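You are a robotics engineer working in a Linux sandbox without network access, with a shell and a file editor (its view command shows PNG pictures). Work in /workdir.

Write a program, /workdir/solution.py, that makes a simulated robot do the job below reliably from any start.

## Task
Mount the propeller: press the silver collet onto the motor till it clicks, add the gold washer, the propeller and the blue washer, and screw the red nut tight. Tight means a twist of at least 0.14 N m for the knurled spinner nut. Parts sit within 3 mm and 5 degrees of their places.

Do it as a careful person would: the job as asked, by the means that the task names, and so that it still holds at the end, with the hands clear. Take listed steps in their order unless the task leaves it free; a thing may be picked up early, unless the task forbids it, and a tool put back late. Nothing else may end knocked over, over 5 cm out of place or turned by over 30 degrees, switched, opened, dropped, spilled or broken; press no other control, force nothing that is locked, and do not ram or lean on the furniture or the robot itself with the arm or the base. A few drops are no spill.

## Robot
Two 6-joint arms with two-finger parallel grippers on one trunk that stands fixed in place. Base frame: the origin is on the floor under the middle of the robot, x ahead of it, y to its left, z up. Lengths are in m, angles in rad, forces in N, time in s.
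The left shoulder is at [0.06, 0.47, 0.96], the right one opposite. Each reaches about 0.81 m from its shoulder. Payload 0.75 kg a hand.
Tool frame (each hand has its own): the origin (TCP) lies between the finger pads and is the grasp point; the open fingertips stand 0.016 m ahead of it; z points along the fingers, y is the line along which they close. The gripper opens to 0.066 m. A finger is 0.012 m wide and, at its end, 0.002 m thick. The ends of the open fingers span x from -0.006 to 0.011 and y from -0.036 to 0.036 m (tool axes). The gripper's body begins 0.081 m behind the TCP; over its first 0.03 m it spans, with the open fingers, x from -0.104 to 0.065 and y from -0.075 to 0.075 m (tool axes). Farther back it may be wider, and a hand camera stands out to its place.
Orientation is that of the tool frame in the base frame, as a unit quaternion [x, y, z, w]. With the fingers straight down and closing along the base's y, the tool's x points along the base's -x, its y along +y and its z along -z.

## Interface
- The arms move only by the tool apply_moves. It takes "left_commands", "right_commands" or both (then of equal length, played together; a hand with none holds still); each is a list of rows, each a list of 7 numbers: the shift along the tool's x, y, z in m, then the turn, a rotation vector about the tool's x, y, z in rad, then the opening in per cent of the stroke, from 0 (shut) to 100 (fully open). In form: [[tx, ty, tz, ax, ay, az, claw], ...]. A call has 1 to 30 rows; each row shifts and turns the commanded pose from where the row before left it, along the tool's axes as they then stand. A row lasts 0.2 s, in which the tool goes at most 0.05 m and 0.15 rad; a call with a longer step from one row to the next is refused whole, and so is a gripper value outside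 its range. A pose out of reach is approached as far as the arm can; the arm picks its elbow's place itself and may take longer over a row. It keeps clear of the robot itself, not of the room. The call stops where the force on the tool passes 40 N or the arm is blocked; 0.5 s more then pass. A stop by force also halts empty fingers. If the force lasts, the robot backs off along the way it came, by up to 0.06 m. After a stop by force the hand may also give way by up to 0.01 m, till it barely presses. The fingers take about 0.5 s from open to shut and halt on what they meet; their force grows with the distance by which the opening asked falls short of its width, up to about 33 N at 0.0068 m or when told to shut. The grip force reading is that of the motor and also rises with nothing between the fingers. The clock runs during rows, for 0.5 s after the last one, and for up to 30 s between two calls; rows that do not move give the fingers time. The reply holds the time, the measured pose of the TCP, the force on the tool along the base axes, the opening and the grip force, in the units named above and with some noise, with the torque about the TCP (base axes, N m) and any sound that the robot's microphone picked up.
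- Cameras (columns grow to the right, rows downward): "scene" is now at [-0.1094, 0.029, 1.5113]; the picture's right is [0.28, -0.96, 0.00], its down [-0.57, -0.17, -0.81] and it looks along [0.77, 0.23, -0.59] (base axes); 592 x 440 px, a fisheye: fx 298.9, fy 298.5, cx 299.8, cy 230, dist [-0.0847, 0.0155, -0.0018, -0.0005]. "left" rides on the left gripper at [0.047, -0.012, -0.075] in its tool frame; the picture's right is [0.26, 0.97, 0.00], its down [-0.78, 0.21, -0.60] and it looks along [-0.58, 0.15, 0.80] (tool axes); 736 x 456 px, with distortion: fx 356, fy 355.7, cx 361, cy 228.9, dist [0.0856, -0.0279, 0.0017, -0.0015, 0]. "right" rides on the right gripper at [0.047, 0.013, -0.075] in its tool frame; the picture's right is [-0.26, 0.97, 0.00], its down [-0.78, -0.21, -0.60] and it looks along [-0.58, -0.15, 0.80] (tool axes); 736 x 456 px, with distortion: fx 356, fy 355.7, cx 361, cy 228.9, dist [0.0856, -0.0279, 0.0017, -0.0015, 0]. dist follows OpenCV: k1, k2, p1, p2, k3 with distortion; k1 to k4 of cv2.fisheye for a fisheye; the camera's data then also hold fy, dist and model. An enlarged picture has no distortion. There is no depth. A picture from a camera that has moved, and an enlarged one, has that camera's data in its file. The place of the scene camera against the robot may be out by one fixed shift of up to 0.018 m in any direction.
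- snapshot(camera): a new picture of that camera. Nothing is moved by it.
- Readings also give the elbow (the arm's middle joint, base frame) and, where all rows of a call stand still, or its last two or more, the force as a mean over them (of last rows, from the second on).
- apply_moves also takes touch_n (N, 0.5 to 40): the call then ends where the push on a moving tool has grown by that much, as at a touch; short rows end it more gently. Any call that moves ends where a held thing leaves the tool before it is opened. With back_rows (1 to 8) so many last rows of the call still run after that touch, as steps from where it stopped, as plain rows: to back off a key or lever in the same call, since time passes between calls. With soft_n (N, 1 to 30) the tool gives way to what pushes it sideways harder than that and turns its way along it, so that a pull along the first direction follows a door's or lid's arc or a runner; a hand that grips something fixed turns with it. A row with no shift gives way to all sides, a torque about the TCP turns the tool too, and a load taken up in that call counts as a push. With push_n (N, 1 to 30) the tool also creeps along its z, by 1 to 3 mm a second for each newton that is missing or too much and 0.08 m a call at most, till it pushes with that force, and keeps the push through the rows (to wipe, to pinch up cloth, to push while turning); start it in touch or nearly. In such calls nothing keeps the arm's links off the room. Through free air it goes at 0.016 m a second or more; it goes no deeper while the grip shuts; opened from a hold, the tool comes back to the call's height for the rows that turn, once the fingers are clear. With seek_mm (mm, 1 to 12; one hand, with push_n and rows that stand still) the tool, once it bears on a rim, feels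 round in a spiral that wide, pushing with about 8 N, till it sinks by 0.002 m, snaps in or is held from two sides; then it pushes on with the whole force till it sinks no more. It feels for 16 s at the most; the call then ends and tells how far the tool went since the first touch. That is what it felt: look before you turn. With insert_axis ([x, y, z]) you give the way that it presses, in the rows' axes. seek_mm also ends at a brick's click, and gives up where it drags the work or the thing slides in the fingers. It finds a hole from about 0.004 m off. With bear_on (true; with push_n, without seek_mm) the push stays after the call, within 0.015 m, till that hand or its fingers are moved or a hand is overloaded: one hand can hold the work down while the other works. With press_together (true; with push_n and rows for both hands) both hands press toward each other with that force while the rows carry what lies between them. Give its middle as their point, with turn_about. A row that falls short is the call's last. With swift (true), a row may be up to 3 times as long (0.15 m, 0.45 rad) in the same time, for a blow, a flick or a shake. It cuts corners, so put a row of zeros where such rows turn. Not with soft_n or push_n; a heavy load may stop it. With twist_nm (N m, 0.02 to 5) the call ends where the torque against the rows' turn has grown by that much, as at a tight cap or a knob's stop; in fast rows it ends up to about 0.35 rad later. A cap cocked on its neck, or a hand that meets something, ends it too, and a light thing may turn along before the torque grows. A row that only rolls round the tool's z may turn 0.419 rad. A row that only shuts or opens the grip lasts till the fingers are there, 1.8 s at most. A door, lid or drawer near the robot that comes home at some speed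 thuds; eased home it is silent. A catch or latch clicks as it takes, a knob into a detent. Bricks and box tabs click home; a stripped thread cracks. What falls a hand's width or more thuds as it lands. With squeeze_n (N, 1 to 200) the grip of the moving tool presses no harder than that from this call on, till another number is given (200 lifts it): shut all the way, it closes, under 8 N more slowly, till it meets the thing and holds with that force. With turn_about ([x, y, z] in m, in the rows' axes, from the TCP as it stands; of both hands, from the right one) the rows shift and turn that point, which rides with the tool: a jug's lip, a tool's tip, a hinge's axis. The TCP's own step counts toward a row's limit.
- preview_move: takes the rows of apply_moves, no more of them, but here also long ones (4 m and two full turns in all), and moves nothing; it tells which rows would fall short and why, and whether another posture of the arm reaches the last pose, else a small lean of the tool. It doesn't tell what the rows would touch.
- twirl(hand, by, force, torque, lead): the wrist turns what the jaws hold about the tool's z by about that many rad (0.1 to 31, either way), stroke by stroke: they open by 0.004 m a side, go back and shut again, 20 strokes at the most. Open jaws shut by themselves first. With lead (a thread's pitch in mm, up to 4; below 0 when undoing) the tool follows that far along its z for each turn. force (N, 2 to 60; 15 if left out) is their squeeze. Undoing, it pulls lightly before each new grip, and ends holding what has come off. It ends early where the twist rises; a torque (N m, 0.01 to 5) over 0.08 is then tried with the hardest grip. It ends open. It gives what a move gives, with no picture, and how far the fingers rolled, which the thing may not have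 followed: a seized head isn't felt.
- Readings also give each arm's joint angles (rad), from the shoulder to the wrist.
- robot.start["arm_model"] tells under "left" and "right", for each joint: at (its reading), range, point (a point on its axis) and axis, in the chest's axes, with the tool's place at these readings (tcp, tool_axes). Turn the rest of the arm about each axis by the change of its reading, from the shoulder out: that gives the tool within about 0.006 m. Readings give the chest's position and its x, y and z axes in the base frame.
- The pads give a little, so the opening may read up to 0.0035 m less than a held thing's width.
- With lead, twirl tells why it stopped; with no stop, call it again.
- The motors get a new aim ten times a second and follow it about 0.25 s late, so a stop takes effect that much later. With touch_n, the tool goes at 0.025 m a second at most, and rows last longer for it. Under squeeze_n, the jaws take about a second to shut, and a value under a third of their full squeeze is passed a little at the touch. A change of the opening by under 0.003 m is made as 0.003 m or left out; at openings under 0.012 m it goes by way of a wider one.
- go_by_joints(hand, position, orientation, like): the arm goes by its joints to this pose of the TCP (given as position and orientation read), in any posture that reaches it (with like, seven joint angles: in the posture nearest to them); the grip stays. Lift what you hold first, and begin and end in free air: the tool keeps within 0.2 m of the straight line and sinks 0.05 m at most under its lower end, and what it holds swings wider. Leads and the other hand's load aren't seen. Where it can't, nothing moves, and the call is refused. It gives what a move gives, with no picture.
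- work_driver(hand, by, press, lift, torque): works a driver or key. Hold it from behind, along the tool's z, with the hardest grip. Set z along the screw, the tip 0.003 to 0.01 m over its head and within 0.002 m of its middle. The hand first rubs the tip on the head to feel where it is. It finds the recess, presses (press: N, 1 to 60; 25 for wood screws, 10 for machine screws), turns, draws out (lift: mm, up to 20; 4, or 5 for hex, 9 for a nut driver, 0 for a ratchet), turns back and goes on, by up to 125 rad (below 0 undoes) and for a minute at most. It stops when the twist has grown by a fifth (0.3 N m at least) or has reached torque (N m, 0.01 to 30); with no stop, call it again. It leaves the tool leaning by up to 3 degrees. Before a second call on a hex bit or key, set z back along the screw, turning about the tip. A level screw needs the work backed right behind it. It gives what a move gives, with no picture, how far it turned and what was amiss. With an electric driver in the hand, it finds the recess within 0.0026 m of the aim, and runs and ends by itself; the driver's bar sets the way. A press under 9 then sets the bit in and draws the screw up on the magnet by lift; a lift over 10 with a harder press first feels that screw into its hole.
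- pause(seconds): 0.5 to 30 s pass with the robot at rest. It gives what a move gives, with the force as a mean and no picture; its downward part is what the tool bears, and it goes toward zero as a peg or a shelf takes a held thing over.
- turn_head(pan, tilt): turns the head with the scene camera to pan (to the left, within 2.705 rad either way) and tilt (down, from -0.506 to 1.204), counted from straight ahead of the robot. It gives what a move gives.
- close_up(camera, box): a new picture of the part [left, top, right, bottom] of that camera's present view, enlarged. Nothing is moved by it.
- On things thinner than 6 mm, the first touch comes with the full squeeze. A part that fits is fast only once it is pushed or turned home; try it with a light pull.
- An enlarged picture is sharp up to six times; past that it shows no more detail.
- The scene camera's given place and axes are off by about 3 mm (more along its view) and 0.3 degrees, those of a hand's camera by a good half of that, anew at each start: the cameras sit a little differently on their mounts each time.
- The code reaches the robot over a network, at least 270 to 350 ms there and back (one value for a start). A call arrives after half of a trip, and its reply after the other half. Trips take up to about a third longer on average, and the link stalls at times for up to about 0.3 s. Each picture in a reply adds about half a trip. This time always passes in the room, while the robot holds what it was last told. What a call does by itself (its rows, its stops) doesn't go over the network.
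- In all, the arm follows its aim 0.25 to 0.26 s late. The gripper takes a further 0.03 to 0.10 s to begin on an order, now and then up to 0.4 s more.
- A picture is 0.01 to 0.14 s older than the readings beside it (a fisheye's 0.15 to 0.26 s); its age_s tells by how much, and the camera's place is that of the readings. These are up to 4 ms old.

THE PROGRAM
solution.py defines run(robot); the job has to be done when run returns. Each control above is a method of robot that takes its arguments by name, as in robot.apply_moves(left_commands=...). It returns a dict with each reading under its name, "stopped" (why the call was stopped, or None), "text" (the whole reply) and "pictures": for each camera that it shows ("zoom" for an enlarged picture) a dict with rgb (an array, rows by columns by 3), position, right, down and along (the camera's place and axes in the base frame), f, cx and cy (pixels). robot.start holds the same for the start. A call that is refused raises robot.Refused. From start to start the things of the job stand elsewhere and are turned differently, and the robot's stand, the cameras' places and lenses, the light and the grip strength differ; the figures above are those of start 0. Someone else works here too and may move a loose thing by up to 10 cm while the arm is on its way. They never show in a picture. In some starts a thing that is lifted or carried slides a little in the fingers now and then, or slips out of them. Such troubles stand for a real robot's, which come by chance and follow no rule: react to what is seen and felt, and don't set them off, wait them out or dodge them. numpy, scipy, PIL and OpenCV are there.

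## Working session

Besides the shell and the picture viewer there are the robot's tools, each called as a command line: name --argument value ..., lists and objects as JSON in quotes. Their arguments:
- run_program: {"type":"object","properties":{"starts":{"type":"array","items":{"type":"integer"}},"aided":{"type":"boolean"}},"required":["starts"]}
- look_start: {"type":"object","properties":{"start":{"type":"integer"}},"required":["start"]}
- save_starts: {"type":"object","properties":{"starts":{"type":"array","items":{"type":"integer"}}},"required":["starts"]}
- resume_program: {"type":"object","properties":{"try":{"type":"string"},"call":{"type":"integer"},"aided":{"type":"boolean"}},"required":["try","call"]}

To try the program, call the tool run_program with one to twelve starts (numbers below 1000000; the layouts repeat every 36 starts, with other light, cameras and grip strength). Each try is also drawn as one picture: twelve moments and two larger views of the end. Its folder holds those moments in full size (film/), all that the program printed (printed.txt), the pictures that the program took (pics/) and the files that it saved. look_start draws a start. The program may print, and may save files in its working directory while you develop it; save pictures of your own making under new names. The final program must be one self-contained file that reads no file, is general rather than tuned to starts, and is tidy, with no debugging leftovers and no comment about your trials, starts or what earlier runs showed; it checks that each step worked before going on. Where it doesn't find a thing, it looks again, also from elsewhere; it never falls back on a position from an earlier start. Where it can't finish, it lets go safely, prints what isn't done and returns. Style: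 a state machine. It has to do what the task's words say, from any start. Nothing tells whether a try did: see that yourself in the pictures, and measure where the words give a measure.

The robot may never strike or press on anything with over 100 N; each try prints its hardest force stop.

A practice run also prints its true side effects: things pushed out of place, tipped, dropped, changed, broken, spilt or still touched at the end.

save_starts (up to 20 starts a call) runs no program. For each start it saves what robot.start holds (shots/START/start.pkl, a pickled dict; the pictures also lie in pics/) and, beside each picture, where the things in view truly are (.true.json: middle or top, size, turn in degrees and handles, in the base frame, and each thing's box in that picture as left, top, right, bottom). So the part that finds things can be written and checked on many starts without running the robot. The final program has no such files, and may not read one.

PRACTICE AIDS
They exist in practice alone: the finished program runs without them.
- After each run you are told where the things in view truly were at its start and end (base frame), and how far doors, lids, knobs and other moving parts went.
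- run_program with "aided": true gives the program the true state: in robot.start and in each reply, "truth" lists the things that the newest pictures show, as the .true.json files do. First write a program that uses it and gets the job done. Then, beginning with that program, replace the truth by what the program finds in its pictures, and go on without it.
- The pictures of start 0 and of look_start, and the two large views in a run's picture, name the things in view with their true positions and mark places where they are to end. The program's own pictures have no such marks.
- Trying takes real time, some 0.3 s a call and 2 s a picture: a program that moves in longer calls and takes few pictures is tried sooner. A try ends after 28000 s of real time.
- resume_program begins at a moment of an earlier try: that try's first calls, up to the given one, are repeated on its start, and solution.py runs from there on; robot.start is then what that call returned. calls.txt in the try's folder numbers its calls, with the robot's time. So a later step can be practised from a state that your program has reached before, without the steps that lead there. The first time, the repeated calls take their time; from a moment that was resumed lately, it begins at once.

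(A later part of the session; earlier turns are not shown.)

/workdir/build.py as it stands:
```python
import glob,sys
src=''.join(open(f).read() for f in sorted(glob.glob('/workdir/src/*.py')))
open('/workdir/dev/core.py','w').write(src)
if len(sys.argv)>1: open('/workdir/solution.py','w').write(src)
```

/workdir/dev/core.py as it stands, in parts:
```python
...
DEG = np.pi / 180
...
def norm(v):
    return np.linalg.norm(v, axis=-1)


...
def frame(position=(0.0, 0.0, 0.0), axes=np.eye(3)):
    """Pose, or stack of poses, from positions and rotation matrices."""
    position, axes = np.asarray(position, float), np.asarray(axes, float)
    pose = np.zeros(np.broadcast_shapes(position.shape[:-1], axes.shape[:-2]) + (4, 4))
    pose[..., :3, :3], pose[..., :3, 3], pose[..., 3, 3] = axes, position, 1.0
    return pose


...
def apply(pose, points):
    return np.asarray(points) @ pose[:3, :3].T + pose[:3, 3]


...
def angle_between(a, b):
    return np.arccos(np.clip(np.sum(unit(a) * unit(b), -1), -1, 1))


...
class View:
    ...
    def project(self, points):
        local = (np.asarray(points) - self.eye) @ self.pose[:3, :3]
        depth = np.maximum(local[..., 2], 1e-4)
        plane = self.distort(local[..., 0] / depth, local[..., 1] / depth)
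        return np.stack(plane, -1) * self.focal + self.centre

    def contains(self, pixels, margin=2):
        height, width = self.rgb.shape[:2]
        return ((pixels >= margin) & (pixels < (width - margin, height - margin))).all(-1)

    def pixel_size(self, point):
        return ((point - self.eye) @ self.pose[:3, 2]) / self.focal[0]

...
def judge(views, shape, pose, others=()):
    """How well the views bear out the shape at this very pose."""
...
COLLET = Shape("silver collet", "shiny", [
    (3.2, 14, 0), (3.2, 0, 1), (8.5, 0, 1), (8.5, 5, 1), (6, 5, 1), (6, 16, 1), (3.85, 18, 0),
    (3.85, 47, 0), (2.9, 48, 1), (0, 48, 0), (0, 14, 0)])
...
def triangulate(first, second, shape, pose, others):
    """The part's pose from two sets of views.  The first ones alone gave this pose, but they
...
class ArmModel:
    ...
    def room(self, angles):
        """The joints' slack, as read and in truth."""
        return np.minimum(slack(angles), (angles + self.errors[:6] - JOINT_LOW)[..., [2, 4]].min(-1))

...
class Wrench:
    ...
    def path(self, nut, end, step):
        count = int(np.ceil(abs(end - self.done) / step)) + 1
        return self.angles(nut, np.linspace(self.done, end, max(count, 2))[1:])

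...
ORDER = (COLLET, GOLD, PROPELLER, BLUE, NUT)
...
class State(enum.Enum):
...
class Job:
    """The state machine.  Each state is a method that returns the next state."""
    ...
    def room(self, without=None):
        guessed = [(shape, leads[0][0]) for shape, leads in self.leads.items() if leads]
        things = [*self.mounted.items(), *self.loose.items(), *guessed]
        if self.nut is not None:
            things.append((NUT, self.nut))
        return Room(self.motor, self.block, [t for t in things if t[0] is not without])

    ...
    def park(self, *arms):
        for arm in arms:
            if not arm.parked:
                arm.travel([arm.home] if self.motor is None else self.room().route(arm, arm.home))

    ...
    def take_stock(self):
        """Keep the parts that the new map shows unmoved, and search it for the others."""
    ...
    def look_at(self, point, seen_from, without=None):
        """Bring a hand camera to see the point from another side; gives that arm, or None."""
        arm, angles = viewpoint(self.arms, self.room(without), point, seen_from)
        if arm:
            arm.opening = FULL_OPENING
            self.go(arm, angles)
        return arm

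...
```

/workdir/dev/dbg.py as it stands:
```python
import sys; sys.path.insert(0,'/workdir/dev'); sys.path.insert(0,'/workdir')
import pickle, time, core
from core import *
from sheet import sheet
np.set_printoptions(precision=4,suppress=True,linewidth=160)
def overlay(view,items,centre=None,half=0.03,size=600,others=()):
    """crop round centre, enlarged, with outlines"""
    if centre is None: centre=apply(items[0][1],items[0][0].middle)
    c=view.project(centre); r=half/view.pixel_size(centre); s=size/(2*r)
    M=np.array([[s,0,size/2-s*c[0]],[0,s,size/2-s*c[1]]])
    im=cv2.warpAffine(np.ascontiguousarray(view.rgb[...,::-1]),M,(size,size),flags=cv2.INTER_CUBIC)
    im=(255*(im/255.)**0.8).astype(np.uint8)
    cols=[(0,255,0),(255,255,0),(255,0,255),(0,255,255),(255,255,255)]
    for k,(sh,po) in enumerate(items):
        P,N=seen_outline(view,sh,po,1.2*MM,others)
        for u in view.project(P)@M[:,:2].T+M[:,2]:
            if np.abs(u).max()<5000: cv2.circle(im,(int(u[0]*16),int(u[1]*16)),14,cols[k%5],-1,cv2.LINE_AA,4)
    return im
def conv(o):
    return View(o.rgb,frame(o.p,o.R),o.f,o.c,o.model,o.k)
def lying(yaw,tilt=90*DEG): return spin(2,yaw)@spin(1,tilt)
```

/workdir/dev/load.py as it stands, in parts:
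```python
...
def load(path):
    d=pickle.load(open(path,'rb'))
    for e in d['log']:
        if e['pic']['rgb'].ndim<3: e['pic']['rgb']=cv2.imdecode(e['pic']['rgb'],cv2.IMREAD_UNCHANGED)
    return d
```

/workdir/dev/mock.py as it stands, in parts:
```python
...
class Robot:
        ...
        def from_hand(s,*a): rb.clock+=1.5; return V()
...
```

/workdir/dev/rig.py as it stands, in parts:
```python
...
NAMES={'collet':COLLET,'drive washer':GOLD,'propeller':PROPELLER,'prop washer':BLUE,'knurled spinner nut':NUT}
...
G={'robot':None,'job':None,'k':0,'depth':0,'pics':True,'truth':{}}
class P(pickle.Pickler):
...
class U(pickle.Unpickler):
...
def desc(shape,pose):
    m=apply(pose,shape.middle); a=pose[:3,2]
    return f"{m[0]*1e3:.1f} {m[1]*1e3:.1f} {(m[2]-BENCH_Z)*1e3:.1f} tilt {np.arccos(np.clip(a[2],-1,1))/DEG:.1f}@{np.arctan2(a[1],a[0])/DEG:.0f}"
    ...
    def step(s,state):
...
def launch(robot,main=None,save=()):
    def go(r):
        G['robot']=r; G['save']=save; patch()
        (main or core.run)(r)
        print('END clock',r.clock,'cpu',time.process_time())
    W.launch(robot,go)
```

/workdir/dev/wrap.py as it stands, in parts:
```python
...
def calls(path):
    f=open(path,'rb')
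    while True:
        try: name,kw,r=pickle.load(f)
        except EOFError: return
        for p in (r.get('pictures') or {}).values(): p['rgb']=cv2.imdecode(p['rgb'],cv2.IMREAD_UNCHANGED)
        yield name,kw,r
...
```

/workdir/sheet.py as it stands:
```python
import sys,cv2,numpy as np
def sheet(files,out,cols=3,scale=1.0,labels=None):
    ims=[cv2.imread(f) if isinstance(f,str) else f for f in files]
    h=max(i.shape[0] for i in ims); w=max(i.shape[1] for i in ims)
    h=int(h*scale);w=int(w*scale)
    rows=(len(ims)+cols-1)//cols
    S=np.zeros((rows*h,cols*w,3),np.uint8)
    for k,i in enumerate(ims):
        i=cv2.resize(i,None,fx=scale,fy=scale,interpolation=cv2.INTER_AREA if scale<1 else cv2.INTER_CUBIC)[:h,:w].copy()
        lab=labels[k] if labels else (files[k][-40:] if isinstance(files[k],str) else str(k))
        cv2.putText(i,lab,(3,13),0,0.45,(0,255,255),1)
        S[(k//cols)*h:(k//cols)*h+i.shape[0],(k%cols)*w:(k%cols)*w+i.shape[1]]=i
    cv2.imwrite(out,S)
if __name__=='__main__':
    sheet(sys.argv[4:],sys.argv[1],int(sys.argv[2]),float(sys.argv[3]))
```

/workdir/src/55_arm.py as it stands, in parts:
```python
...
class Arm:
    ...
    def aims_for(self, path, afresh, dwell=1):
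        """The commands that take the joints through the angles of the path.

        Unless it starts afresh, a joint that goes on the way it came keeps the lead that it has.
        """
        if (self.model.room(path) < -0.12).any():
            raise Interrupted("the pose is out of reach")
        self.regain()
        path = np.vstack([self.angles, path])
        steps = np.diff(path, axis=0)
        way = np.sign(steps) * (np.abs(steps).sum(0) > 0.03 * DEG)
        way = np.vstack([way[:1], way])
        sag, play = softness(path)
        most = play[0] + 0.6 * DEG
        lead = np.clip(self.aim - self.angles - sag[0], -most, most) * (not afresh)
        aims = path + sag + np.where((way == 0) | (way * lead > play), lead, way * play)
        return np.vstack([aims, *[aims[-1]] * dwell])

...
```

View /workdir/v/a.png

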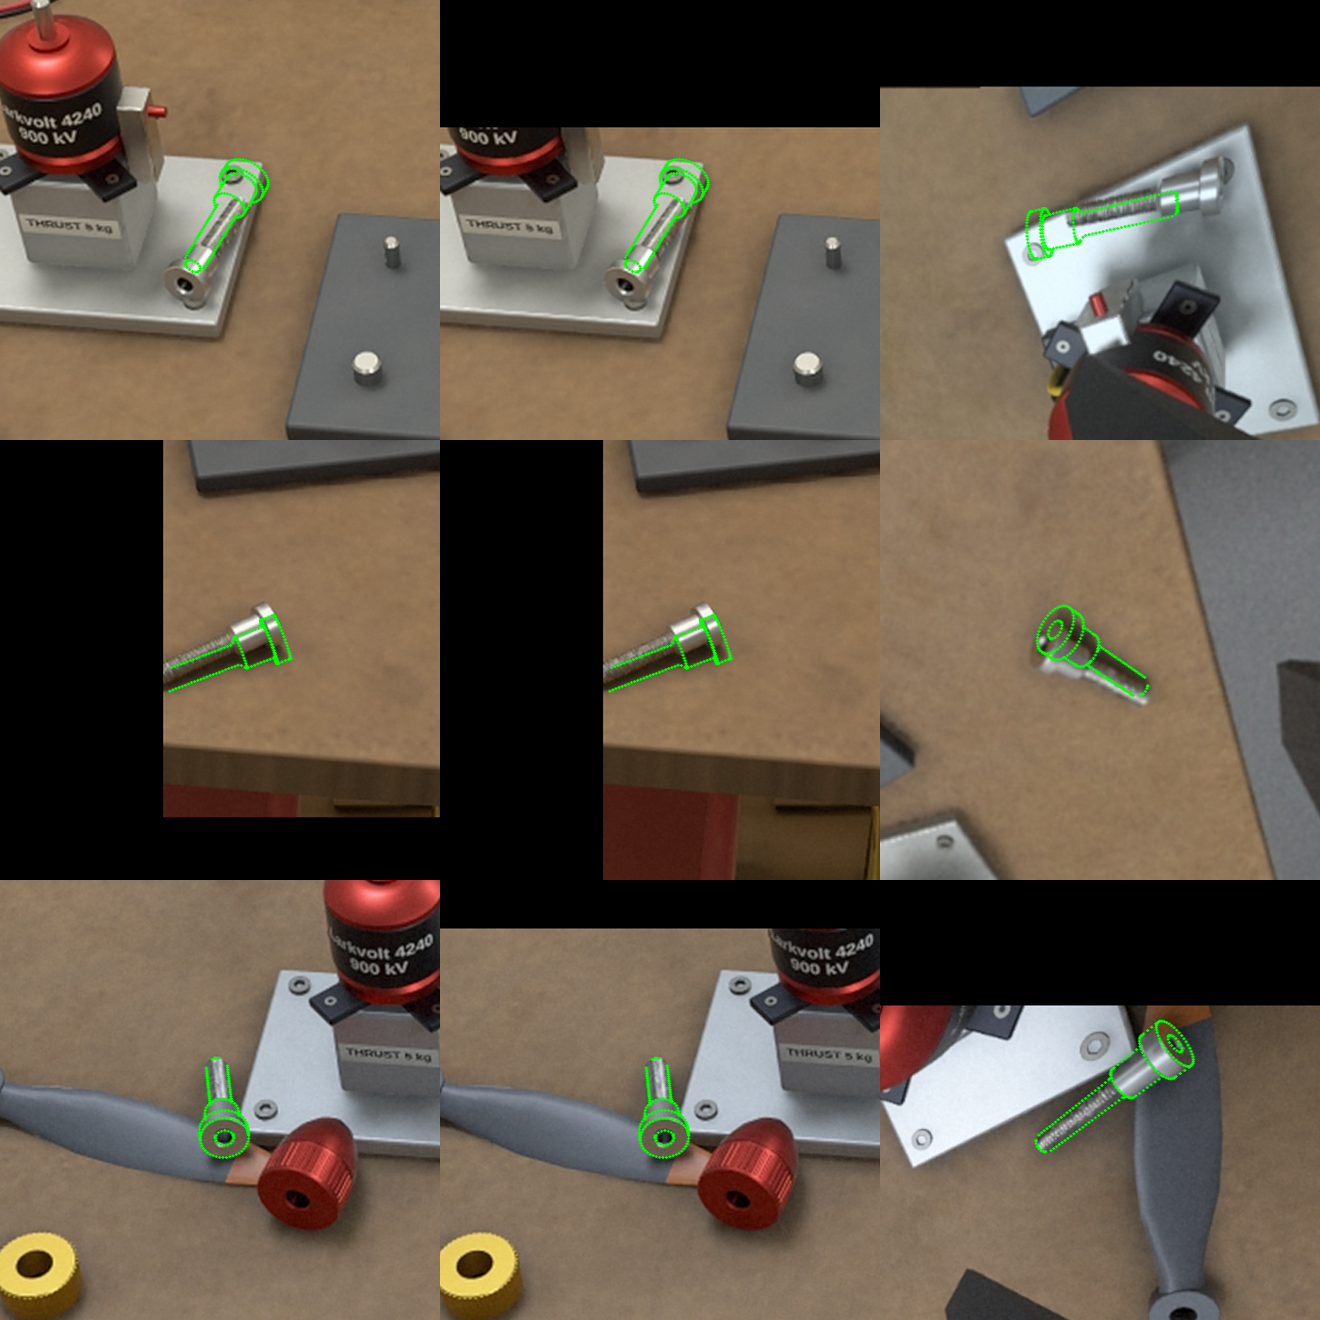

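```bash
cd /workdir/dev; cat > t30.py <<'E'
from dbg import *
from rig import desc
class R: pass
def setup(s):
    B,views,truth=pickle.load(open(f'/workdir/dev/prep{s}.pkl','rb'))
    for v in views+B.tiles+[B.top]: v.hand=None; v.placed=True
    j=Job.__new__(Job); j.eyes=R(); j.eyes.map=B; j.eyes.wide=B.tiles[0]; j.loose={}; j.leads={}; j.mounted={}; j.failures=[]
    j.motor=pickle.load(open(f'world{s}.pkl','rb'))['motor']
    return j,views,truth
def handview(j,views,m):
    vs=[v for v in views if v.contains(v.project(m),40) and angle_between(v.eye-m,j.eyes.wide.eye-m)>25*DEG]
    return min(vs,key=lambda v:v.pixel_size(m)) if vs else None
if __name__=='__main__':
  for s in map(int,sys.argv[1:]):
    j,views,truth=setup(s); j.take_stock()
    for sh,n in zip(ORDER,('collet','drive washer','propeller','prop washer','knurled spinner nut')):
        print(s,sh.name,'truth',truth[n]['centre'],truth[n]['tilt'],truth[n]['yaw'])
        for p,vs in j.leads[sh]:
            v=handview(j,views,apply(p,sh.middle)); 
            if v is None: continue
            t=time.time(); f=triangulate(vs,v,sh,p,j.stack)
            print(f"     lead {desc(sh,p)} sc {judge([x for x in vs if x.contains(x.project(p[:3,3]))],sh,p).score:.2f} -> {desc(sh,f.pose)} sup {f.support:.2f} col {f.colour:.2f} px {v.pixel_size(p[:3,3])*1e3:.2f} t {time.time()-t:.1f}")
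E
(python3 t30.py 0 1 2 3 4 5 > m1.txt 2>&1 &) ; python3 t30.py 6 7 8 9 10 11 > m2.txt 2>&1; sleep 5; cat m1.txt m2.txt
```

```text
0 silver collet truth [0.455, 0.23, 0.866] 96 167.0
     lead 445.0 234.0 6.0 tilt 95.8@92 sc 0.16 -> 444.0 233.6 7.1 tilt 96.0@92 sup 0.12 col 0.81 px 0.55 t 1.1
     lead 463.5 90.3 6.0 tilt 97.0@-86 sc 0.14 -> 456.1 88.9 13.9 tilt 97.0@-86 sup 0.03 col 0.03 px 0.79 t 1.4
     lead 397.8 230.4 6.0 tilt 98.2@85 sc 0.09 -> 381.4 223.6 25.3 tilt 84.0@95 sup 0.07 col 0.38 px 0.73 t 1.0
     lead 456.5 28.8 6.0 tilt 96.6@96 sc 0.07 -> 457.4 28.8 5.3 tilt 97.6@95 sup 0.06 col 0.62 px 0.84 t 1.1
     lead 564.0 53.6 6.0 tilt 90.0@-49 sc 0.07 -> 543.2 51.3 27.1 tilt 97.0@-44 sup 0.05 col 0.30 px 0.91 t 0.6
0 gold washer truth [0.502, 0.175, 0.867] 0 157.0
     lead 494.3 180.3 6.5 tilt 1.1@-173 sc 0.32 -> 494.1 180.3 6.8 tilt 1.9@-170 sup 0.22 col 0.14 px 0.63 t 0.4
0 propeller truth [0.403, 0.21, 0.866] 0 -94.0
     lead 395.2 213.6 6.0 tilt 1.2@61 sc 0.24 -> 395.3 213.6 6.0 tilt 1.2@70 sup 0.11 col 0.64 px 0.75 t 0.5
0 blue washer truth [0.416, -0.102, 0.881] 0 -70.0
     lead 411.3 -96.0 21.5 tilt 2.0@-35 sc 0.31 -> 409.3 -95.6 23.7 tilt 2.5@-25 sup 0.04 col 0.41 px 0.74 t 0.4
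     lead 428.4 -99.3 2.5 tilt 1.5@-148 sc 0.30 -> 409.8 -95.6 23.2 tilt 2.3@-27 sup 0.09 col 0.35 px 0.81 t 0.4
0 red nut truth [0.458, -0.183, 0.875] 90 -91.0
     lead 454.4 -176.9 15.0 tilt 89.4@-91 sc 0.22 -> 454.6 -176.9 14.8 tilt 89.5@-91 sup 0.25 col 0.65 px 0.55 t 1.4
     lead 585.8 66.6 15.0 tilt 91.9@-116 sc 0.10 -> 556.4 63.9 35.6 tilt 75.5@-127 sup 0.03 col 0.00 px 0.96 t 0.7
     lead 598.8 70.5 15.0 tilt 89.6@-17 sc 0.08 -> 588.2 68.0 23.3 tilt 99.8@-21 sup 0.02 col 0.00 px 0.94 t 0.8
1 silver collet truth [0.491, -0.128, 0.866] 96 -92.0
     lead 489.4 -128.5 6.0 tilt 94.6@-15 sc 0.15 -> 465.5 -123.4 29.4 tilt 95.9@-14 sup 0.04 col 0.00 px 0.83 t 1.0
     lead 571.3 103.9 6.0 tilt 90.8@-48 sc 0.09 -> 544.3 99.5 30.9 tilt 97.8@-42 sup 0.04 col 0.00 px 0.97 t 0.8
     lead 459.7 140.2 6.0 tilt 98.4@-88 sc 0.11 -> 450.1 137.7 16.0 tilt 98.2@-88 sup 0.05 col 0.00 px 0.81 t 1.0
     lead 469.7 -123.8 23.9 tilt 6.1@-175 sc 0.10 -> 457.2 -121.0 36.3 tilt 7.5@-180 sup 0.03 col 0.00 px 0.86 t 0.5
     lead 458.1 65.3 6.0 tilt 95.6@85 sc 0.06 -> 455.2 63.5 8.8 tilt 100.4@79 sup 0.07 col 0.56 px 0.76 t 1.3
1 gold washer truth [0.416, 0.204, 0.869] 11 25.0
     lead 416.4 205.7 6.4 tilt 10.1@-61 sc 0.27 -> 410.5 203.5 12.9 tilt 10.9@-57 sup 0.03 col 0.14 px 0.78 t 0.4
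1 propeller truth [0.433, 0.305, 0.867] 5 71.0
     lead 432.0 306.3 6.0 tilt 5.1@-46 sc 0.20 -> 430.9 305.6 7.1 tilt 5.1@-39 sup 0.26 col 0.30 px 0.62 t 0.5
     lead 301.6 290.5 6.0 tilt 5.4@34 sc 0.08 -> 296.8 287.3 12.8 tilt 6.9@36 sup 0.02 col 0.15 px 1.33 t 0.6
1 blue washer truth [0.418, -0.03, 0.881] 0 -107.0
     lead 415.9 -30.3 21.5 tilt 1.7@-18 sc 0.33 -> 416.1 -30.3 21.3 tilt 1.6@-15 sup 0.19 col 0.00 px 0.72 t 0.3
     lead 433.2 -31.6 2.5 tilt 1.4@-168 sc 0.31 -> 416.1 -30.3 21.3 tilt 1.5@-16 sup 0.19 col 0.00 px 0.77 t 0.4
1 red nut truth [0.372, -0.036, 0.875] 90 -49.0
     lead 370.0 -35.7 15.0 tilt 89.5@-49 sc 0.23 -> 369.9 -35.7 15.2 tilt 89.4@-49 sup 0.18 col 0.95 px 0.70 t 1.0
     lead 594.4 115.3 15.0 tilt 83.2@-109 sc 0.10 -> 586.8 113.9 21.8 tilt 72.1@-118 sup 0.03 col 0.00 px 1.03 t 0.9
2 silver collet truth [0.275, 0.024, 0.866] 96 -131.0
     lead 326.0 -139.4 6.0 tilt 93.7@-110 sc 0.09 -> 322.5 -133.8 13.5 tilt 88.7@-116 sup 0.05 col 0.30 px 0.96 t 1.2
     lead 280.2 24.4 6.0 tilt 95.1@-55 sc 0.25 -> 280.5 24.5 5.6 tilt 95.1@-54 sup 0.13 col 0.61 px 0.74 t 0.8
     lead 374.6 36.5 6.0 tilt 94.1@-89 sc 0.13 -> 373.2 35.4 7.9 tilt 87.7@-94 sup 0.10 col 0.50 px 0.87 t 1.1
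     lead 368.4 -24.4 6.0 tilt 96.8@91 sc 0.12 -> 374.1 -25.1 -0.5 tilt 96.3@95 sup 0.10 col 0.46 px 0.84 t 1.0
     lead 469.9 -6.9 6.0 tilt 97.8@-58 sc 0.09 -> 450.2 -7.0 25.8 tilt 100.4@-52 sup 0.06 col 0.43 px 0.83 t 0.7
2 gold washer truth [0.445, 0.16, 0.867] 0 84.0
     lead 450.0 160.8 6.5 tilt 0.7@-130 sc 0.32 -> 452.6 161.5 3.7 tilt 0.8@-133 sup 0.02 col 0.00 px 0.83 t 0.4
     lead 210.1 -105.2 14.0 tilt 90.8@73 sc 0.15 -> 210.8 -106.3 11.0 tilt 92.9@77 sup 0.06 col 0.00 px 0.82 t 0.6
2 propeller truth [0.277, 0.221, 0.866] 0 -100.0
     lead 281.3 220.4 6.0 tilt 1.6@54 sc 0.26 -> 281.0 220.3 6.4 tilt 1.9@50 sup 0.11 col 0.35 px 1.15 t 0.5
2 blue washer truth [0.316, -0.198, 0.881] 0 -110.0
     lead 322.6 -196.2 21.5 tilt 1.9@-35 sc 0.29 -> 322.6 -196.2 21.5 tilt 2.0@-40 sup 0.10 col 0.50 px 1.10 t 0.3
     lead 336.6 -202.9 2.5 tilt 1.6@163 sc 0.27 -> 322.7 -196.2 21.3 tilt 1.8@-41 sup 0.10 col 0.50 px 1.16 t 0.3
2 red nut truth [0.261, -0.224, 0.875] 90 -122.0
     lead 267.5 -221.8 15.0 tilt 91.5@-121 sc 0.28 -> 270.6 -223.5 10.3 tilt 91.7@-121 sup 0.04 col 0.00 px 1.08 t 0.7
     lead 482.5 8.7 15.0 tilt 84.3@121 sc 0.11 -> 454.8 8.3 39.8 tilt 86.1@118 sup 0.05 col 0.04 px 0.86 t 0.5
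3 silver collet truth [0.392, 0.375, 0.866] 96 -174.0
     lead 385.0 372.0 6.0 tilt 95.5@110 sc 0.16 -> 383.3 370.7 8.4 tilt 95.6@109 sup 0.05 col 0.87 px 1.49 t 0.9
     lead 318.5 70.2 6.0 tilt 94.2@-84 sc 0.11 -> 303.7 66.9 26.9 tilt 95.9@-82 sup 0.05 col 0.28 px 0.91 t 1.4
     lead 498.7 141.6 6.0 tilt 98.4@-164 sc 0.12 -> 476.3 136.7 30.0 tilt 86.4@-166 sup 0.04 col 0.00 px 0.91 t 0.7
     lead 484.5 124.6 6.0 tilt 97.2@-82 sc 0.09 -> 469.0 121.7 21.8 tilt 93.9@-86 sup 0.05 col 0.00 px 0.84 t 0.9
3 gold washer truth [0.358, 0.158, 0.867] 0 143.0
     lead 351.1 156.3 6.5 tilt 1.9@3 sc 0.33 -> 350.9 156.2 6.8 tilt 2.0@9 sup 0.10 col 0.94 px 1.08 t 0.5
     lead 244.2 -40.3 14.0 tilt 93.5@90 sc 0.16 -> 230.9 -39.2 35.7 tilt 94.8@88 sup 0.05 col 0.00 px 0.74 t 0.8
3 propeller truth [0.319, 0.333, 0.866] 0 -104.0
     lead 313.3 329.5 6.0 tilt 2.6@81 sc 0.25 -> 313.2 329.5 6.0 tilt 2.7@78 sup 0.10 col 0.60 px 1.41 t 0.5
3 blue washer truth [0.344, 0.016, 0.881] 0 -90.0
     lead 336.7 16.2 21.5 tilt 3.5@2 sc 0.34 -> 336.8 16.2 21.3 tilt 3.6@-2 sup 0.20 col 0.87 px 0.68 t 0.5
     lead 351.2 16.6 2.5 tilt 0.6@122 sc 0.33 -> 336.8 16.2 21.3 tilt 3.4@-1 sup 0.20 col 0.85 px 0.73 t 0.4
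3 red nut truth [0.415, 0.097, 0.885] 90 51.0
     lead 416.5 98.4 15.0 tilt 89.4@51 sc 0.28 -> 403.3 96.2 30.0 tilt 89.3@51 sup 0.09 col 0.74 px 0.69 t 1.2
4 silver collet truth [0.384, -0.07, 0.866] 96 173.0
     lead 381.9 -72.8 6.0 tilt 100.0@95 sc 0.24 -> 383.1 -73.0 4.5 tilt 98.8@96 sup 0.10 col 0.95 px 0.95 t 1.2
     lead 362.5 70.7 6.0 tilt 92.9@97 sc 0.11 -> 367.3 70.5 2.4 tilt 96.7@93 sup 0.05 col 0.59 px 0.85 t 1.5
     lead 441.4 62.4 6.0 tilt 90.3@-83 sc 0.10 -> 439.3 60.9 8.5 tilt 102.6@-72 sup 0.03 col 0.04 px 0.79 t 1.4
     lead 462.6 103.9 6.0 tilt 94.4@119 sc 0.12 -> 452.1 102.4 17.9 tilt 97.5@117 sup 0.04 col 0.03 px 0.85 t 0.9
4 gold washer truth [0.279, 0.209, 0.867] 0 -53.0
     lead 280.9 206.0 6.5 tilt 0.9@-87 sc 0.37 -> 284.3 207.6 1.4 tilt 1.2@-99 sup 0.00 col 0.00 px 1.09 t 0.4
4 propeller truth [0.327, 0.288, 0.866] 0 -83.0
     lead 329.0 283.7 6.0 tilt 0.8@58 sc 0.28 -> 328.7 283.4 6.5 tilt 1.0@59 sup 0.10 col 0.62 px 1.29 t 0.5
4 blue washer truth [0.435, -0.053, 0.881] 0 -115.0
     lead 434.0 -55.5 21.5 tilt 2.6@-16 sc 0.34 -> 434.4 -55.5 21.1 tilt 2.6@-18 sup 0.17 col 0.95 px 0.69 t 0.4
     lead 451.3 -57.7 2.5 tilt 1.0@-150 sc 0.33 -> 434.5 -55.5 20.9 tilt 2.1@-21 sup 0.17 col 0.95 px 0.74 t 0.4
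4 red nut truth [0.399, 0.153, 0.883] 90 62.0
     lead 406.7 151.2 15.0 tilt 89.3@62 sc 0.30 -> 398.3 149.0 25.0 tilt 89.2@62 sup 0.06 col 0.99 px 0.71 t 0.9
     lead 473.7 113.7 15.0 tilt 81.7@146 sc 0.13 -> 476.4 114.0 12.1 tilt 81.7@145 sup 0.05 col 0.00 px 0.86 t 0.8
5 silver collet truth [0.33, -0.208, 0.866] 96 -93.0
     lead 330.3 -204.7 6.0 tilt 95.3@-15 sc 0.14 -> 331.0 -205.0 5.0 tilt 95.1@-15 sup 0.07 col 0.39 px 1.10 t 0.9
     lead 363.8 24.8 6.0 tilt 94.6@95 sc 0.12 -> 368.1 24.7 0.4 tilt 94.3@95 sup 0.11 col 0.48 px 0.74 t 1.1
     lead 372.9 101.7 23.9 tilt 6.3@-33 sc 0.11 -> 370.7 101.2 26.6 tilt 7.3@-28 sup 0.06 col 0.41 px 0.97 t 0.5
     lead 322.3 -45.4 6.0 tilt 92.3@-97 sc 0.08 -> 317.7 -40.5 13.5 tilt 88.1@-101 sup 0.04 col 0.35 px 0.76 t 0.9
     lead 459.2 49.0 6.0 tilt 93.8@-50 sc 0.07 -> 450.9 48.5 15.0 tilt 96.5@-48 sup 0.07 col 0.22 px 0.68 t 1.1
     lead 317.6 -202.1 23.8 tilt 6.9@89 sc 0.06 -> 316.4 -200.2 28.9 tilt 11.9@98 sup 0.05 col 0.35 px 1.14 t 0.4
5 gold washer truth [0.361, 0.184, 0.872] 28 44.0
     lead 360.6 183.9 10.9 tilt 27.8@-12 sc 0.35 -> 359.9 183.7 11.8 tilt 28.0@-12 sup 0.10 col 0.91 px 1.11 t 0.3
5 propeller truth [0.343, 0.163, 0.866] 0 -110.0
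     lead 342.5 162.4 6.0 tilt 1.7@61 sc 0.26 -> 342.5 162.4 5.9 tilt 1.9@60 sup 0.13 col 0.60 px 1.06 t 0.4
5 blue washer truth [0.333, -0.103, 0.881] 0 -97.0
     lead 332.4 -101.4 21.5 tilt 2.6@-21 sc 0.34 -> 332.9 -101.5 20.8 tilt 2.6@-29 sup 0.12 col 0.75 px 0.91 t 0.4
     lead 346.6 -104.9 2.5 tilt 1.1@-180 sc 0.33 -> 332.9 -101.5 20.8 tilt 2.4@-30 sup 0.12 col 0.75 px 0.96 t 0.3
5 red nut truth [0.463, -0.102, 0.875] 90 -19.0
     lead 462.3 -100.6 15.0 tilt 88.6@-19 sc 0.32 -> 455.7 -99.4 22.1 tilt 88.4@-19 sup 0.02 col 0.03 px 0.74 t 0.8
     lead 448.4 -96.7 15.0 tilt 83.4@169 sc 0.16 -> 451.5 -96.9 12.8 tilt 68.4@165 sup 0.04 col 0.09 px 0.79 t 0.6
6 silver collet truth [0.381, 0.047, 0.866] 96 -160.0
     lead 565.8 159.6 6.0 tilt 93.6@-48 sc 0.11 -> 552.0 159.2 16.3 tilt 109.0@-32 sup 0.08 col 0.51 px 0.96 t 0.8
     lead 446.3 380.4 6.0 tilt 93.2@121 sc 0.09 -> 450.2 382.7 1.8 tilt 91.9@122 sup 0.04 col 0.13 px 0.72 t 1.0
     lead 458.1 122.4 6.0 tilt 91.2@98 sc 0.08 -> 435.2 118.8 29.7 tilt 88.7@98 sup 0.03 col 0.16 px 0.80 t 1.0
     lead 372.1 44.8 6.0 tilt 99.1@115 sc 0.07 -> 374.1 45.3 3.4 tilt 100.5@114 sup 0.09 col 0.63 px 0.83 t 1.4
     lead 457.3 177.4 6.0 tilt 94.4@-93 sc 0.06 -> 458.4 177.7 5.0 tilt 85.5@-101 sup 0.08 col 0.69 px 0.60 t 0.9
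6 gold washer truth [0.476, 0.217, 0.872] 26 -59.0
     lead 472.0 215.0 11.0 tilt 25.7@87 sc 0.36 -> 471.2 214.8 11.8 tilt 26.1@87 sup 0.22 col 0.94 px 0.63 t 0.5
6 propeller truth [0.455, 0.369, 0.866] 0 -63.0
     lead 450.5 365.2 6.0 tilt 2.1@69 sc 0.23 -> 438.3 357.6 18.7 tilt 3.7@62 sup 0.03 col 0.37 px 0.72 t 0.5
6 blue washer truth [0.507, -0.007, 0.881] 0 -76.0
     lead 500.9 -6.7 21.5 tilt 2.8@-17 sc 0.33 -> 502.2 -6.6 20.2 tilt 2.8@-18 sup 0.13 col 0.92 px 0.85 t 0.4
     lead 520.6 -7.0 2.5 tilt 0.8@-69 sc 0.31 -> 502.3 -6.6 20.1 tilt 2.7@-18 sup 0.13 col 0.92 px 0.90 t 0.4
6 red nut truth [0.483, -0.072, 0.875] 90 1.0
     lead 478.6 -70.5 15.0 tilt 89.2@1 sc 0.26 -> 472.2 -69.8 21.3 tilt 89.5@1 sup 0.03 col 0.15 px 0.81 t 1.0
     lead 453.2 -71.1 15.0 tilt 91.5@-178 sc 0.14 -> 439.7 -69.2 28.8 tilt 92.5@-179 sup 0.04 col 0.04 px 0.82 t 0.8
7 silver collet truth [0.426, 0.218, 0.869] 103 99.0
     lead 430.3 219.5 6.0 tilt 102.2@17 sc 0.21 -> 422.6 216.6 14.8 tilt 103.5@18 sup 0.09 col 0.90 px 0.48 t 1.0
     lead 418.5 293.9 6.0 tilt 99.3@-115 sc 0.12 -> 415.5 292.5 8.6 tilt 106.2@-107 sup 0.05 col 0.43 px 0.61 t 1.2
     lead 412.3 212.8 23.8 tilt 6.6@-140 sc 0.10 -> 403.5 209.6 33.9 tilt 10.3@-141 sup 0.09 col 0.38 px 0.52 t 0.4
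7 gold washer truth [0.342, 0.263, 0.867] 0 -16.0
     lead 343.8 263.7 6.5 tilt 1.5@-39 sc 0.32 -> 343.6 263.6 6.8 tilt 1.6@-39 sup 0.11 col 0.89 px 1.29 t 0.4
7 propeller truth [0.424, 0.309, 0.866] 2 -102.0
     lead 425.4 309.5 6.0 tilt 1.7@-51 sc 0.17 -> 423.6 308.5 7.9 tilt 2.4@-16 sup 0.17 col 0.37 px 0.62 t 0.6
7 blue washer truth [0.401, 0.011, 0.881] 0 -115.0
     lead 402.3 12.6 21.5 tilt 2.4@-18 sc 0.33 -> 402.7 12.5 21.0 tilt 2.4@-23 sup 0.18 col 0.94 px 0.74 t 0.4
     lead 418.6 12.4 2.5 tilt 1.3@-129 sc 0.31 -> 402.7 12.5 21.0 tilt 2.3@-25 sup 0.18 col 0.94 px 0.79 t 0.4
7 red nut truth [0.396, 0.175, 0.874] 93 68.0
     lead 397.4 176.1 15.0 tilt 92.5@-10 sc 0.19 -> 397.8 176.3 14.5 tilt 92.7@-10 sup 0.18 col 0.87 px 0.65 t 1.1
     lead 533.7 177.4 15.0 tilt 86.2@139 sc 0.10 -> 511.9 173.9 34.0 tilt 76.0@150 sup 0.08 col 0.00 px 0.93 t 0.7
     lead 384.6 177.1 15.0 tilt 82.6@-173 sc 0.10 -> 381.1 177.8 19.1 tilt 63.9@-180 sup 0.07 col 0.61 px 0.70 t 0.9
8 silver collet truth [0.398, -0.137, 0.866] 96 -85.0
     lead 401.8 -137.3 6.0 tilt 96.0@-85 sc 0.21 -> 397.2 -136.2 11.4 tilt 96.1@-86 sup 0.06 col 0.94 px 0.68 t 0.9
     lead 318.9 34.0 6.0 tilt 93.7@-89 sc 0.14 -> 320.5 34.1 3.7 tilt 92.7@-89 sup 0.05 col 0.14 px 0.82 t 1.3
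     lead 323.1 -26.3 6.0 tilt 94.5@86 sc 0.12 -> 322.3 -25.3 7.0 tilt 83.2@93 sup 0.12 col 0.19 px 0.81 t 0.8
     lead 325.5 52.1 24.0 tilt 2.9@13 sc 0.10 -> 328.3 52.4 19.9 tilt 5.2@8 sup 0.07 col 0.25 px 0.82 t 0.5
     lead 392.0 -23.0 24.0 tilt 2.0@171 sc 0.09 -> 372.9 -21.9 47.0 tilt 6.5@-109 sup 0.05 col 0.50 px 0.73 t 0.4
     lead 408.4 -9.5 6.0 tilt 93.4@-52 sc 0.09 -> 393.5 -11.5 26.7 tilt 107.3@-44 sup 0.06 col 0.47 px 0.79 t 0.9
8 gold washer truth [0.368, -0.26, 0.867] 0 72.0
     lead 372.3 -260.1 6.5 tilt 0.4@-83 sc 0.19 -> 372.3 -260.1 6.6 tilt 0.5@-117 sup 0.19 col 1.00 px 0.70 t 0.4
8 propeller truth [0.349, 0.184, 0.866] 0 -131.0
     lead 353.0 182.4 6.0 tilt 1.7@63 sc 0.28 -> 353.0 182.5 5.8 tilt 1.8@58 sup 0.14 col 0.48 px 1.11 t 0.6
     lead 387.0 47.9 6.0 tilt 6.0@7 sc 0.11 -> 368.6 46.2 28.5 tilt 8.7@10 sup 0.00 col 0.00 px 0.87 t 0.5
8 blue washer truth [0.293, -0.162, 0.881] 0 -90.0
     lead 297.3 -162.3 21.5 tilt 2.2@-30 sc 0.32 -> 296.9 -162.1 22.0 tilt 2.5@-34 sup 0.07 col 0.24 px 1.00 t 0.5
     lead 310.1 -167.9 2.5 tilt 1.7@166 sc 0.32 -> 297.0 -162.2 21.9 tilt 2.3@-35 sup 0.07 col 0.23 px 1.06 t 0.5
8 red nut truth [0.245, -0.047, 0.875] 90 154.0
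     lead 249.6 -47.7 15.0 tilt 89.8@154 sc 0.32 -> 249.7 -47.7 15.2 tilt 93.1@153 sup 0.12 col 0.49 px 0.76 t 0.8
     lead 260.7 -53.0 19.4 tilt 6.8@-118 sc 0.14 -> 254.0 -51.7 27.1 tilt 6.7@-121 sup 0.05 col 0.39 px 0.77 t 0.4
     lead 420.0 3.4 15.0 tilt 85.2@137 sc 0.13 -> 401.8 3.9 35.1 tilt 81.5@143 sup 0.04 col 0.02 px 0.81 t 0.9
9 silver collet truth [0.449, 0.073, 0.87] 107 65.0
     lead 364.3 35.1 6.0 tilt 94.5@-89 sc 0.13 -> 362.2 34.2 8.7 tilt 89.1@-93 sup 0.09 col 0.53 px 0.88 t 1.2
     lead 446.7 71.0 6.0 tilt 100.2@64 sc 0.10 -> 433.8 70.9 20.1 tilt 107.1@56 sup 0.11 col 0.37 px 0.71 t 1.4
     lead 362.9 -25.1 6.0 tilt 93.5@85 sc 0.11 -> 362.0 -24.0 7.0 tilt 81.0@94 sup 0.11 col 0.35 px 0.65 t 1.0
     lead 364.2 52.9 24.0 tilt 1.3@137 sc 0.10 -> 365.1 52.9 24.2 tilt 1.5@109 sup 0.06 col 0.44 px 0.88 t 0.5
     lead 457.4 14.7 6.0 tilt 94.9@45 sc 0.06 -> 442.4 14.2 20.8 tilt 105.7@35 sup 0.09 col 0.32 px 0.82 t 0.9
     lead 452.5 -7.0 6.0 tilt 97.3@-37 sc 0.05 -> 442.8 -6.7 16.7 tilt 98.0@-37 sup 0.04 col 0.37 px 0.83 t 0.7
9 gold washer truth [0.482, -0.177, 0.867] 0 -104.0
     lead 474.7 -176.2 6.5 tilt 0.7@-110 sc 0.33 -> 474.7 -176.2 6.4 tilt 0.7@-113 sup 0.21 col 0.90 px 0.62 t 0.5
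9 propeller truth [0.382, 0.189, 0.866] 0 91.0
     lead 377.5 187.4 6.0 tilt 0.8@9 sc 0.27 -> 377.8 187.4 5.8 tilt 0.6@-6 sup 0.22 col 0.68 px 0.70 t 0.5
9 blue washer truth [0.338, -0.207, 0.881] 0 -80.0
     lead 331.3 -205.1 21.5 tilt 2.4@-30 sc 0.29 -> 331.8 -205.4 20.9 tilt 2.4@-34 sup 0.12 col 0.53 px 1.11 t 0.4
     lead 345.9 -212.1 2.5 tilt 1.1@173 sc 0.27 -> 331.8 -205.4 20.8 tilt 2.0@-33 sup 0.12 col 0.53 px 1.17 t 0.3
9 red nut truth [0.278, -0.053, 0.875] 90 -81.0
     lead 272.8 -52.1 15.0 tilt 89.6@-82 sc 0.28 -> 272.8 -52.1 15.2 tilt 89.6@-82 sup 0.17 col 0.39 px 0.71 t 0.7
     lead 469.7 1.3 15.0 tilt 82.1@-124 sc 0.13 -> 445.8 2.5 37.7 tilt 75.0@-130 sup 0.02 col 0.03 px 0.81 t 0.6
10 silver collet truth [0.446, 0.208, 0.874] 96 -90.0
     lead 460.5 212.2 6.0 tilt 93.8@166 sc 0.09 -> 436.9 205.3 28.3 tilt 101.9@162 sup 0.07 col 0.83 px 0.62 t 1.2
     lead 509.1 275.1 6.0 tilt 91.0@-50 sc 0.07 -> 490.8 266.4 24.6 tilt 97.7@-42 sup 0.03 col 0.26 px 1.45 t 0.7
     lead 477.5 282.6 6.0 tilt 91.8@-94 sc 0.07 -> 467.5 277.5 16.6 tilt 92.2@-92 sup 0.00 col 0.00 px 0.71 t 0.9
     lead 493.8 303.8 6.0 tilt 100.2@28 sc 0.07 -> 480.1 297.0 20.3 tilt 98.5@29 sup 0.04 col 0.52 px 1.42 t 0.8
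     lead 430.1 201.9 6.0 tilt 95.5@-172 sc 0.06 -> 429.4 204.9 6.3 tilt 86.5@-170 sup 0.06 col 0.70 px 0.57 t 1.1
10 gold washer truth [0.506, -0.02, 0.867] 0 52.0
     lead 502.5 -16.1 6.5 tilt 0.3@28 sc 0.35 -> 503.0 -16.0 6.0 tilt 0.2@-51 sup 0.14 col 0.86 px 0.83 t 0.6
     lead 495.3 -15.9 14.0 tilt 89.0@-1 sc 0.20 -> 501.7 -16.1 7.9 tilt 92.0@-1 sup 0.10 col 0.81 px 0.79 t 0.9
10 propeller truth [0.393, 0.361, 0.866] 0 -117.0
     lead 387.5 359.5 6.0 tilt 2.4@81 sc 0.24 -> 382.0 355.6 12.6 tilt 3.4@75 sup 0.05 col 0.43 px 0.62 t 0.6
10 blue washer truth [0.393, 0.088, 0.881] 0 -90.0
     lead 389.8 89.9 21.5 tilt 3.1@4 sc 0.34 -> 390.3 90.0 20.9 tilt 3.1@8 sup 0.11 col 0.84 px 0.91 t 0.5
     lead 406.0 92.6 2.5 tilt 0.6@-129 sc 0.32 -> 389.6 89.9 21.7 tilt 3.1@15 sup 0.22 col 0.18 px 0.69 t 0.4
10 red nut truth [0.312, 0.176, 0.875] 90 -170.0
     lead 308.7 176.4 15.0 tilt 84.7@-169 sc 0.33 -> 308.8 176.5 14.2 tilt 92.0@-170 sup 0.08 col 0.66 px 1.04 t 1.0
     lead 321.8 178.8 19.4 tilt 5.4@-83 sc 0.16 -> 314.4 175.9 27.0 tilt 10.0@-130 sup 0.08 col 0.74 px 1.06 t 0.4
11 silver collet truth [0.395, -0.158, 0.875] 94 38.0
     lead 409.6 -163.4 6.0 tilt 92.8@-52 sc 0.21 -> 397.4 -159.2 20.3 tilt 94.2@-52 sup 0.09 col 0.84 px 0.67 t 1.3
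     lead 427.6 -16.5 6.0 tilt 91.7@-91 sc 0.12 -> 426.0 -16.5 8.1 tilt 92.2@-92 sup 0.09 col 0.31 px 0.82 t 1.3
     lead 419.0 92.5 6.0 tilt 100.4@165 sc 0.08 -> 412.3 90.8 13.5 tilt 98.3@169 sup 0.06 col 0.38 px 0.74 t 1.6
     lead 418.9 -77.7 6.0 tilt 100.1@89 sc 0.11 -> 416.4 -76.8 8.8 tilt 96.8@90 sup 0.07 col 0.64 px 0.69 t 1.1
11 gold washer truth [0.537, -0.166, 0.867] 0 -55.0
     lead 543.6 -169.3 6.5 tilt 1.0@-158 sc 0.31 -> 520.6 -162.5 28.0 tilt 2.7@-68 sup 0.04 col 0.00 px 0.95 t 0.5
11 propeller truth [0.428, 0.091, 0.866] 0 153.0
     lead 436.1 89.5 6.0 tilt 1.9@-54 sc 0.26 -> 428.5 88.6 14.4 tilt 2.8@-42 sup 0.07 col 0.32 px 0.76 t 0.8
11 blue washer truth [0.381, -0.231, 0.881] 0 -94.0
     lead 387.0 -233.3 21.5 tilt 1.6@-31 sc 0.28 -> 387.1 -233.3 21.4 tilt 1.6@-32 sup 0.24 col 0.03 px 0.67 t 0.4
     lead 402.7 -241.1 2.5 tilt 1.3@167 sc 0.26 -> 383.7 -231.6 25.4 tilt 2.2@-31 sup -0.02 col 0.00 px 0.50 t 0.5
11 red nut truth [0.358, -0.053, 0.874] 104 46.0
     lead 364.2 -54.0 15.0 tilt 96.8@-73 sc 0.20 -> 365.3 -54.7 13.6 tilt 103.2@-69 sup 0.15 col 0.70 px 0.78 t 1.3
     lead 541.1 -55.1 15.0 tilt 85.9@120 sc 0.10 -> 513.9 -53.1 36.6 tilt 77.4@142 sup 0.06 col 0.00 px 0.89 t 0.8
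     lead 352.1 -47.0 15.0 tilt 88.6@151 sc 0.10 -> 354.1 -47.3 12.7 tilt 83.8@152 sup 0.08 col 0.66 px 0.83 t 1.0
```

```bash
cd /workdir; df -h . | tail -1; python3 - <<'E'
p='src/55_arm.py'; s=open(p).read()
s=s.replace("if (self.model.room(path) < -0.12).any():","if self.model.room(path).min() < min(self.model.room(self.angles), 0) - 0.12:")
open(p,'w').write(s)
E
python3 build.py; cat > dev/exp2.py <<'E'
"""vision data: look at all leads"""
import rig, core
from rig import *
def look(r):
    j=Job(r); G['job']=j; st=State.CALIBRATE
    while st is State.CALIBRATE: j.visits[st,0]+=1; st=j.step(st)
    T={}
    for name,kw,rep in W.calls('calls.pkl'):
        T.update(truth(rep))
    out=dict(motor=j.motor,tiles=j.eyes.map.tiles,looks=[],truth=T,leads={s.name:[p for p,_ in l] for s,l in j.leads.items()},models=[a.model for a in j.arms])
    for n,sh in NAMES.items():
        ps=[p for p,_ in j.leads[sh]]; c=np.array(T[n]['centre']) if n in T else None
        d=[norm((apply(p,sh.middle)-c)[:2]) if c is not None else 1 for p in ps]
        print(sh.name,'lead distances',np.round(np.array(d)*1e3))
        todo=[(p,x<0.03) for k,(p,x) in enumerate(zip(ps,d)) if k<(3 if sh is COLLET else 1) or x==min(d)]
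        if c is not None and min(d,default=1)>0.03: todo.append((frame(c-sh.middle),None))
        for p,true in todo:
            m=apply(p,sh.middle); t=time.time()
            a=j.look_at(m,j.eyes.wide.eye,sh)
            if not a: print('NO VIEWPOINT'); continue
            v=j.eyes.from_hand(a,m); T.update(truth(r.last))
            out['looks'].append((sh.name,p,true,v,truth(r.last).get(n)))
            print('  true' if true else '  FALSE' if true is not None else '  MISSED'); core.triangulate(j.eyes.map.tiles,v,sh,p,j.stack); v.maps={}
    j.park(*j.arms)
    P(open('vis.pkl','wb')).dump(out)
    print('rss',resource.getrusage(0).ru_maxrss>>10)
E
cat > solution.py <<'E'
import sys; sys.path.insert(0,'/workdir/dev')
import rig, exp2
def run(robot):
    rig.launch(robot, exp2.look)
E
```

```text
/dev/vda        252G  3.1G   79G   4% /
```

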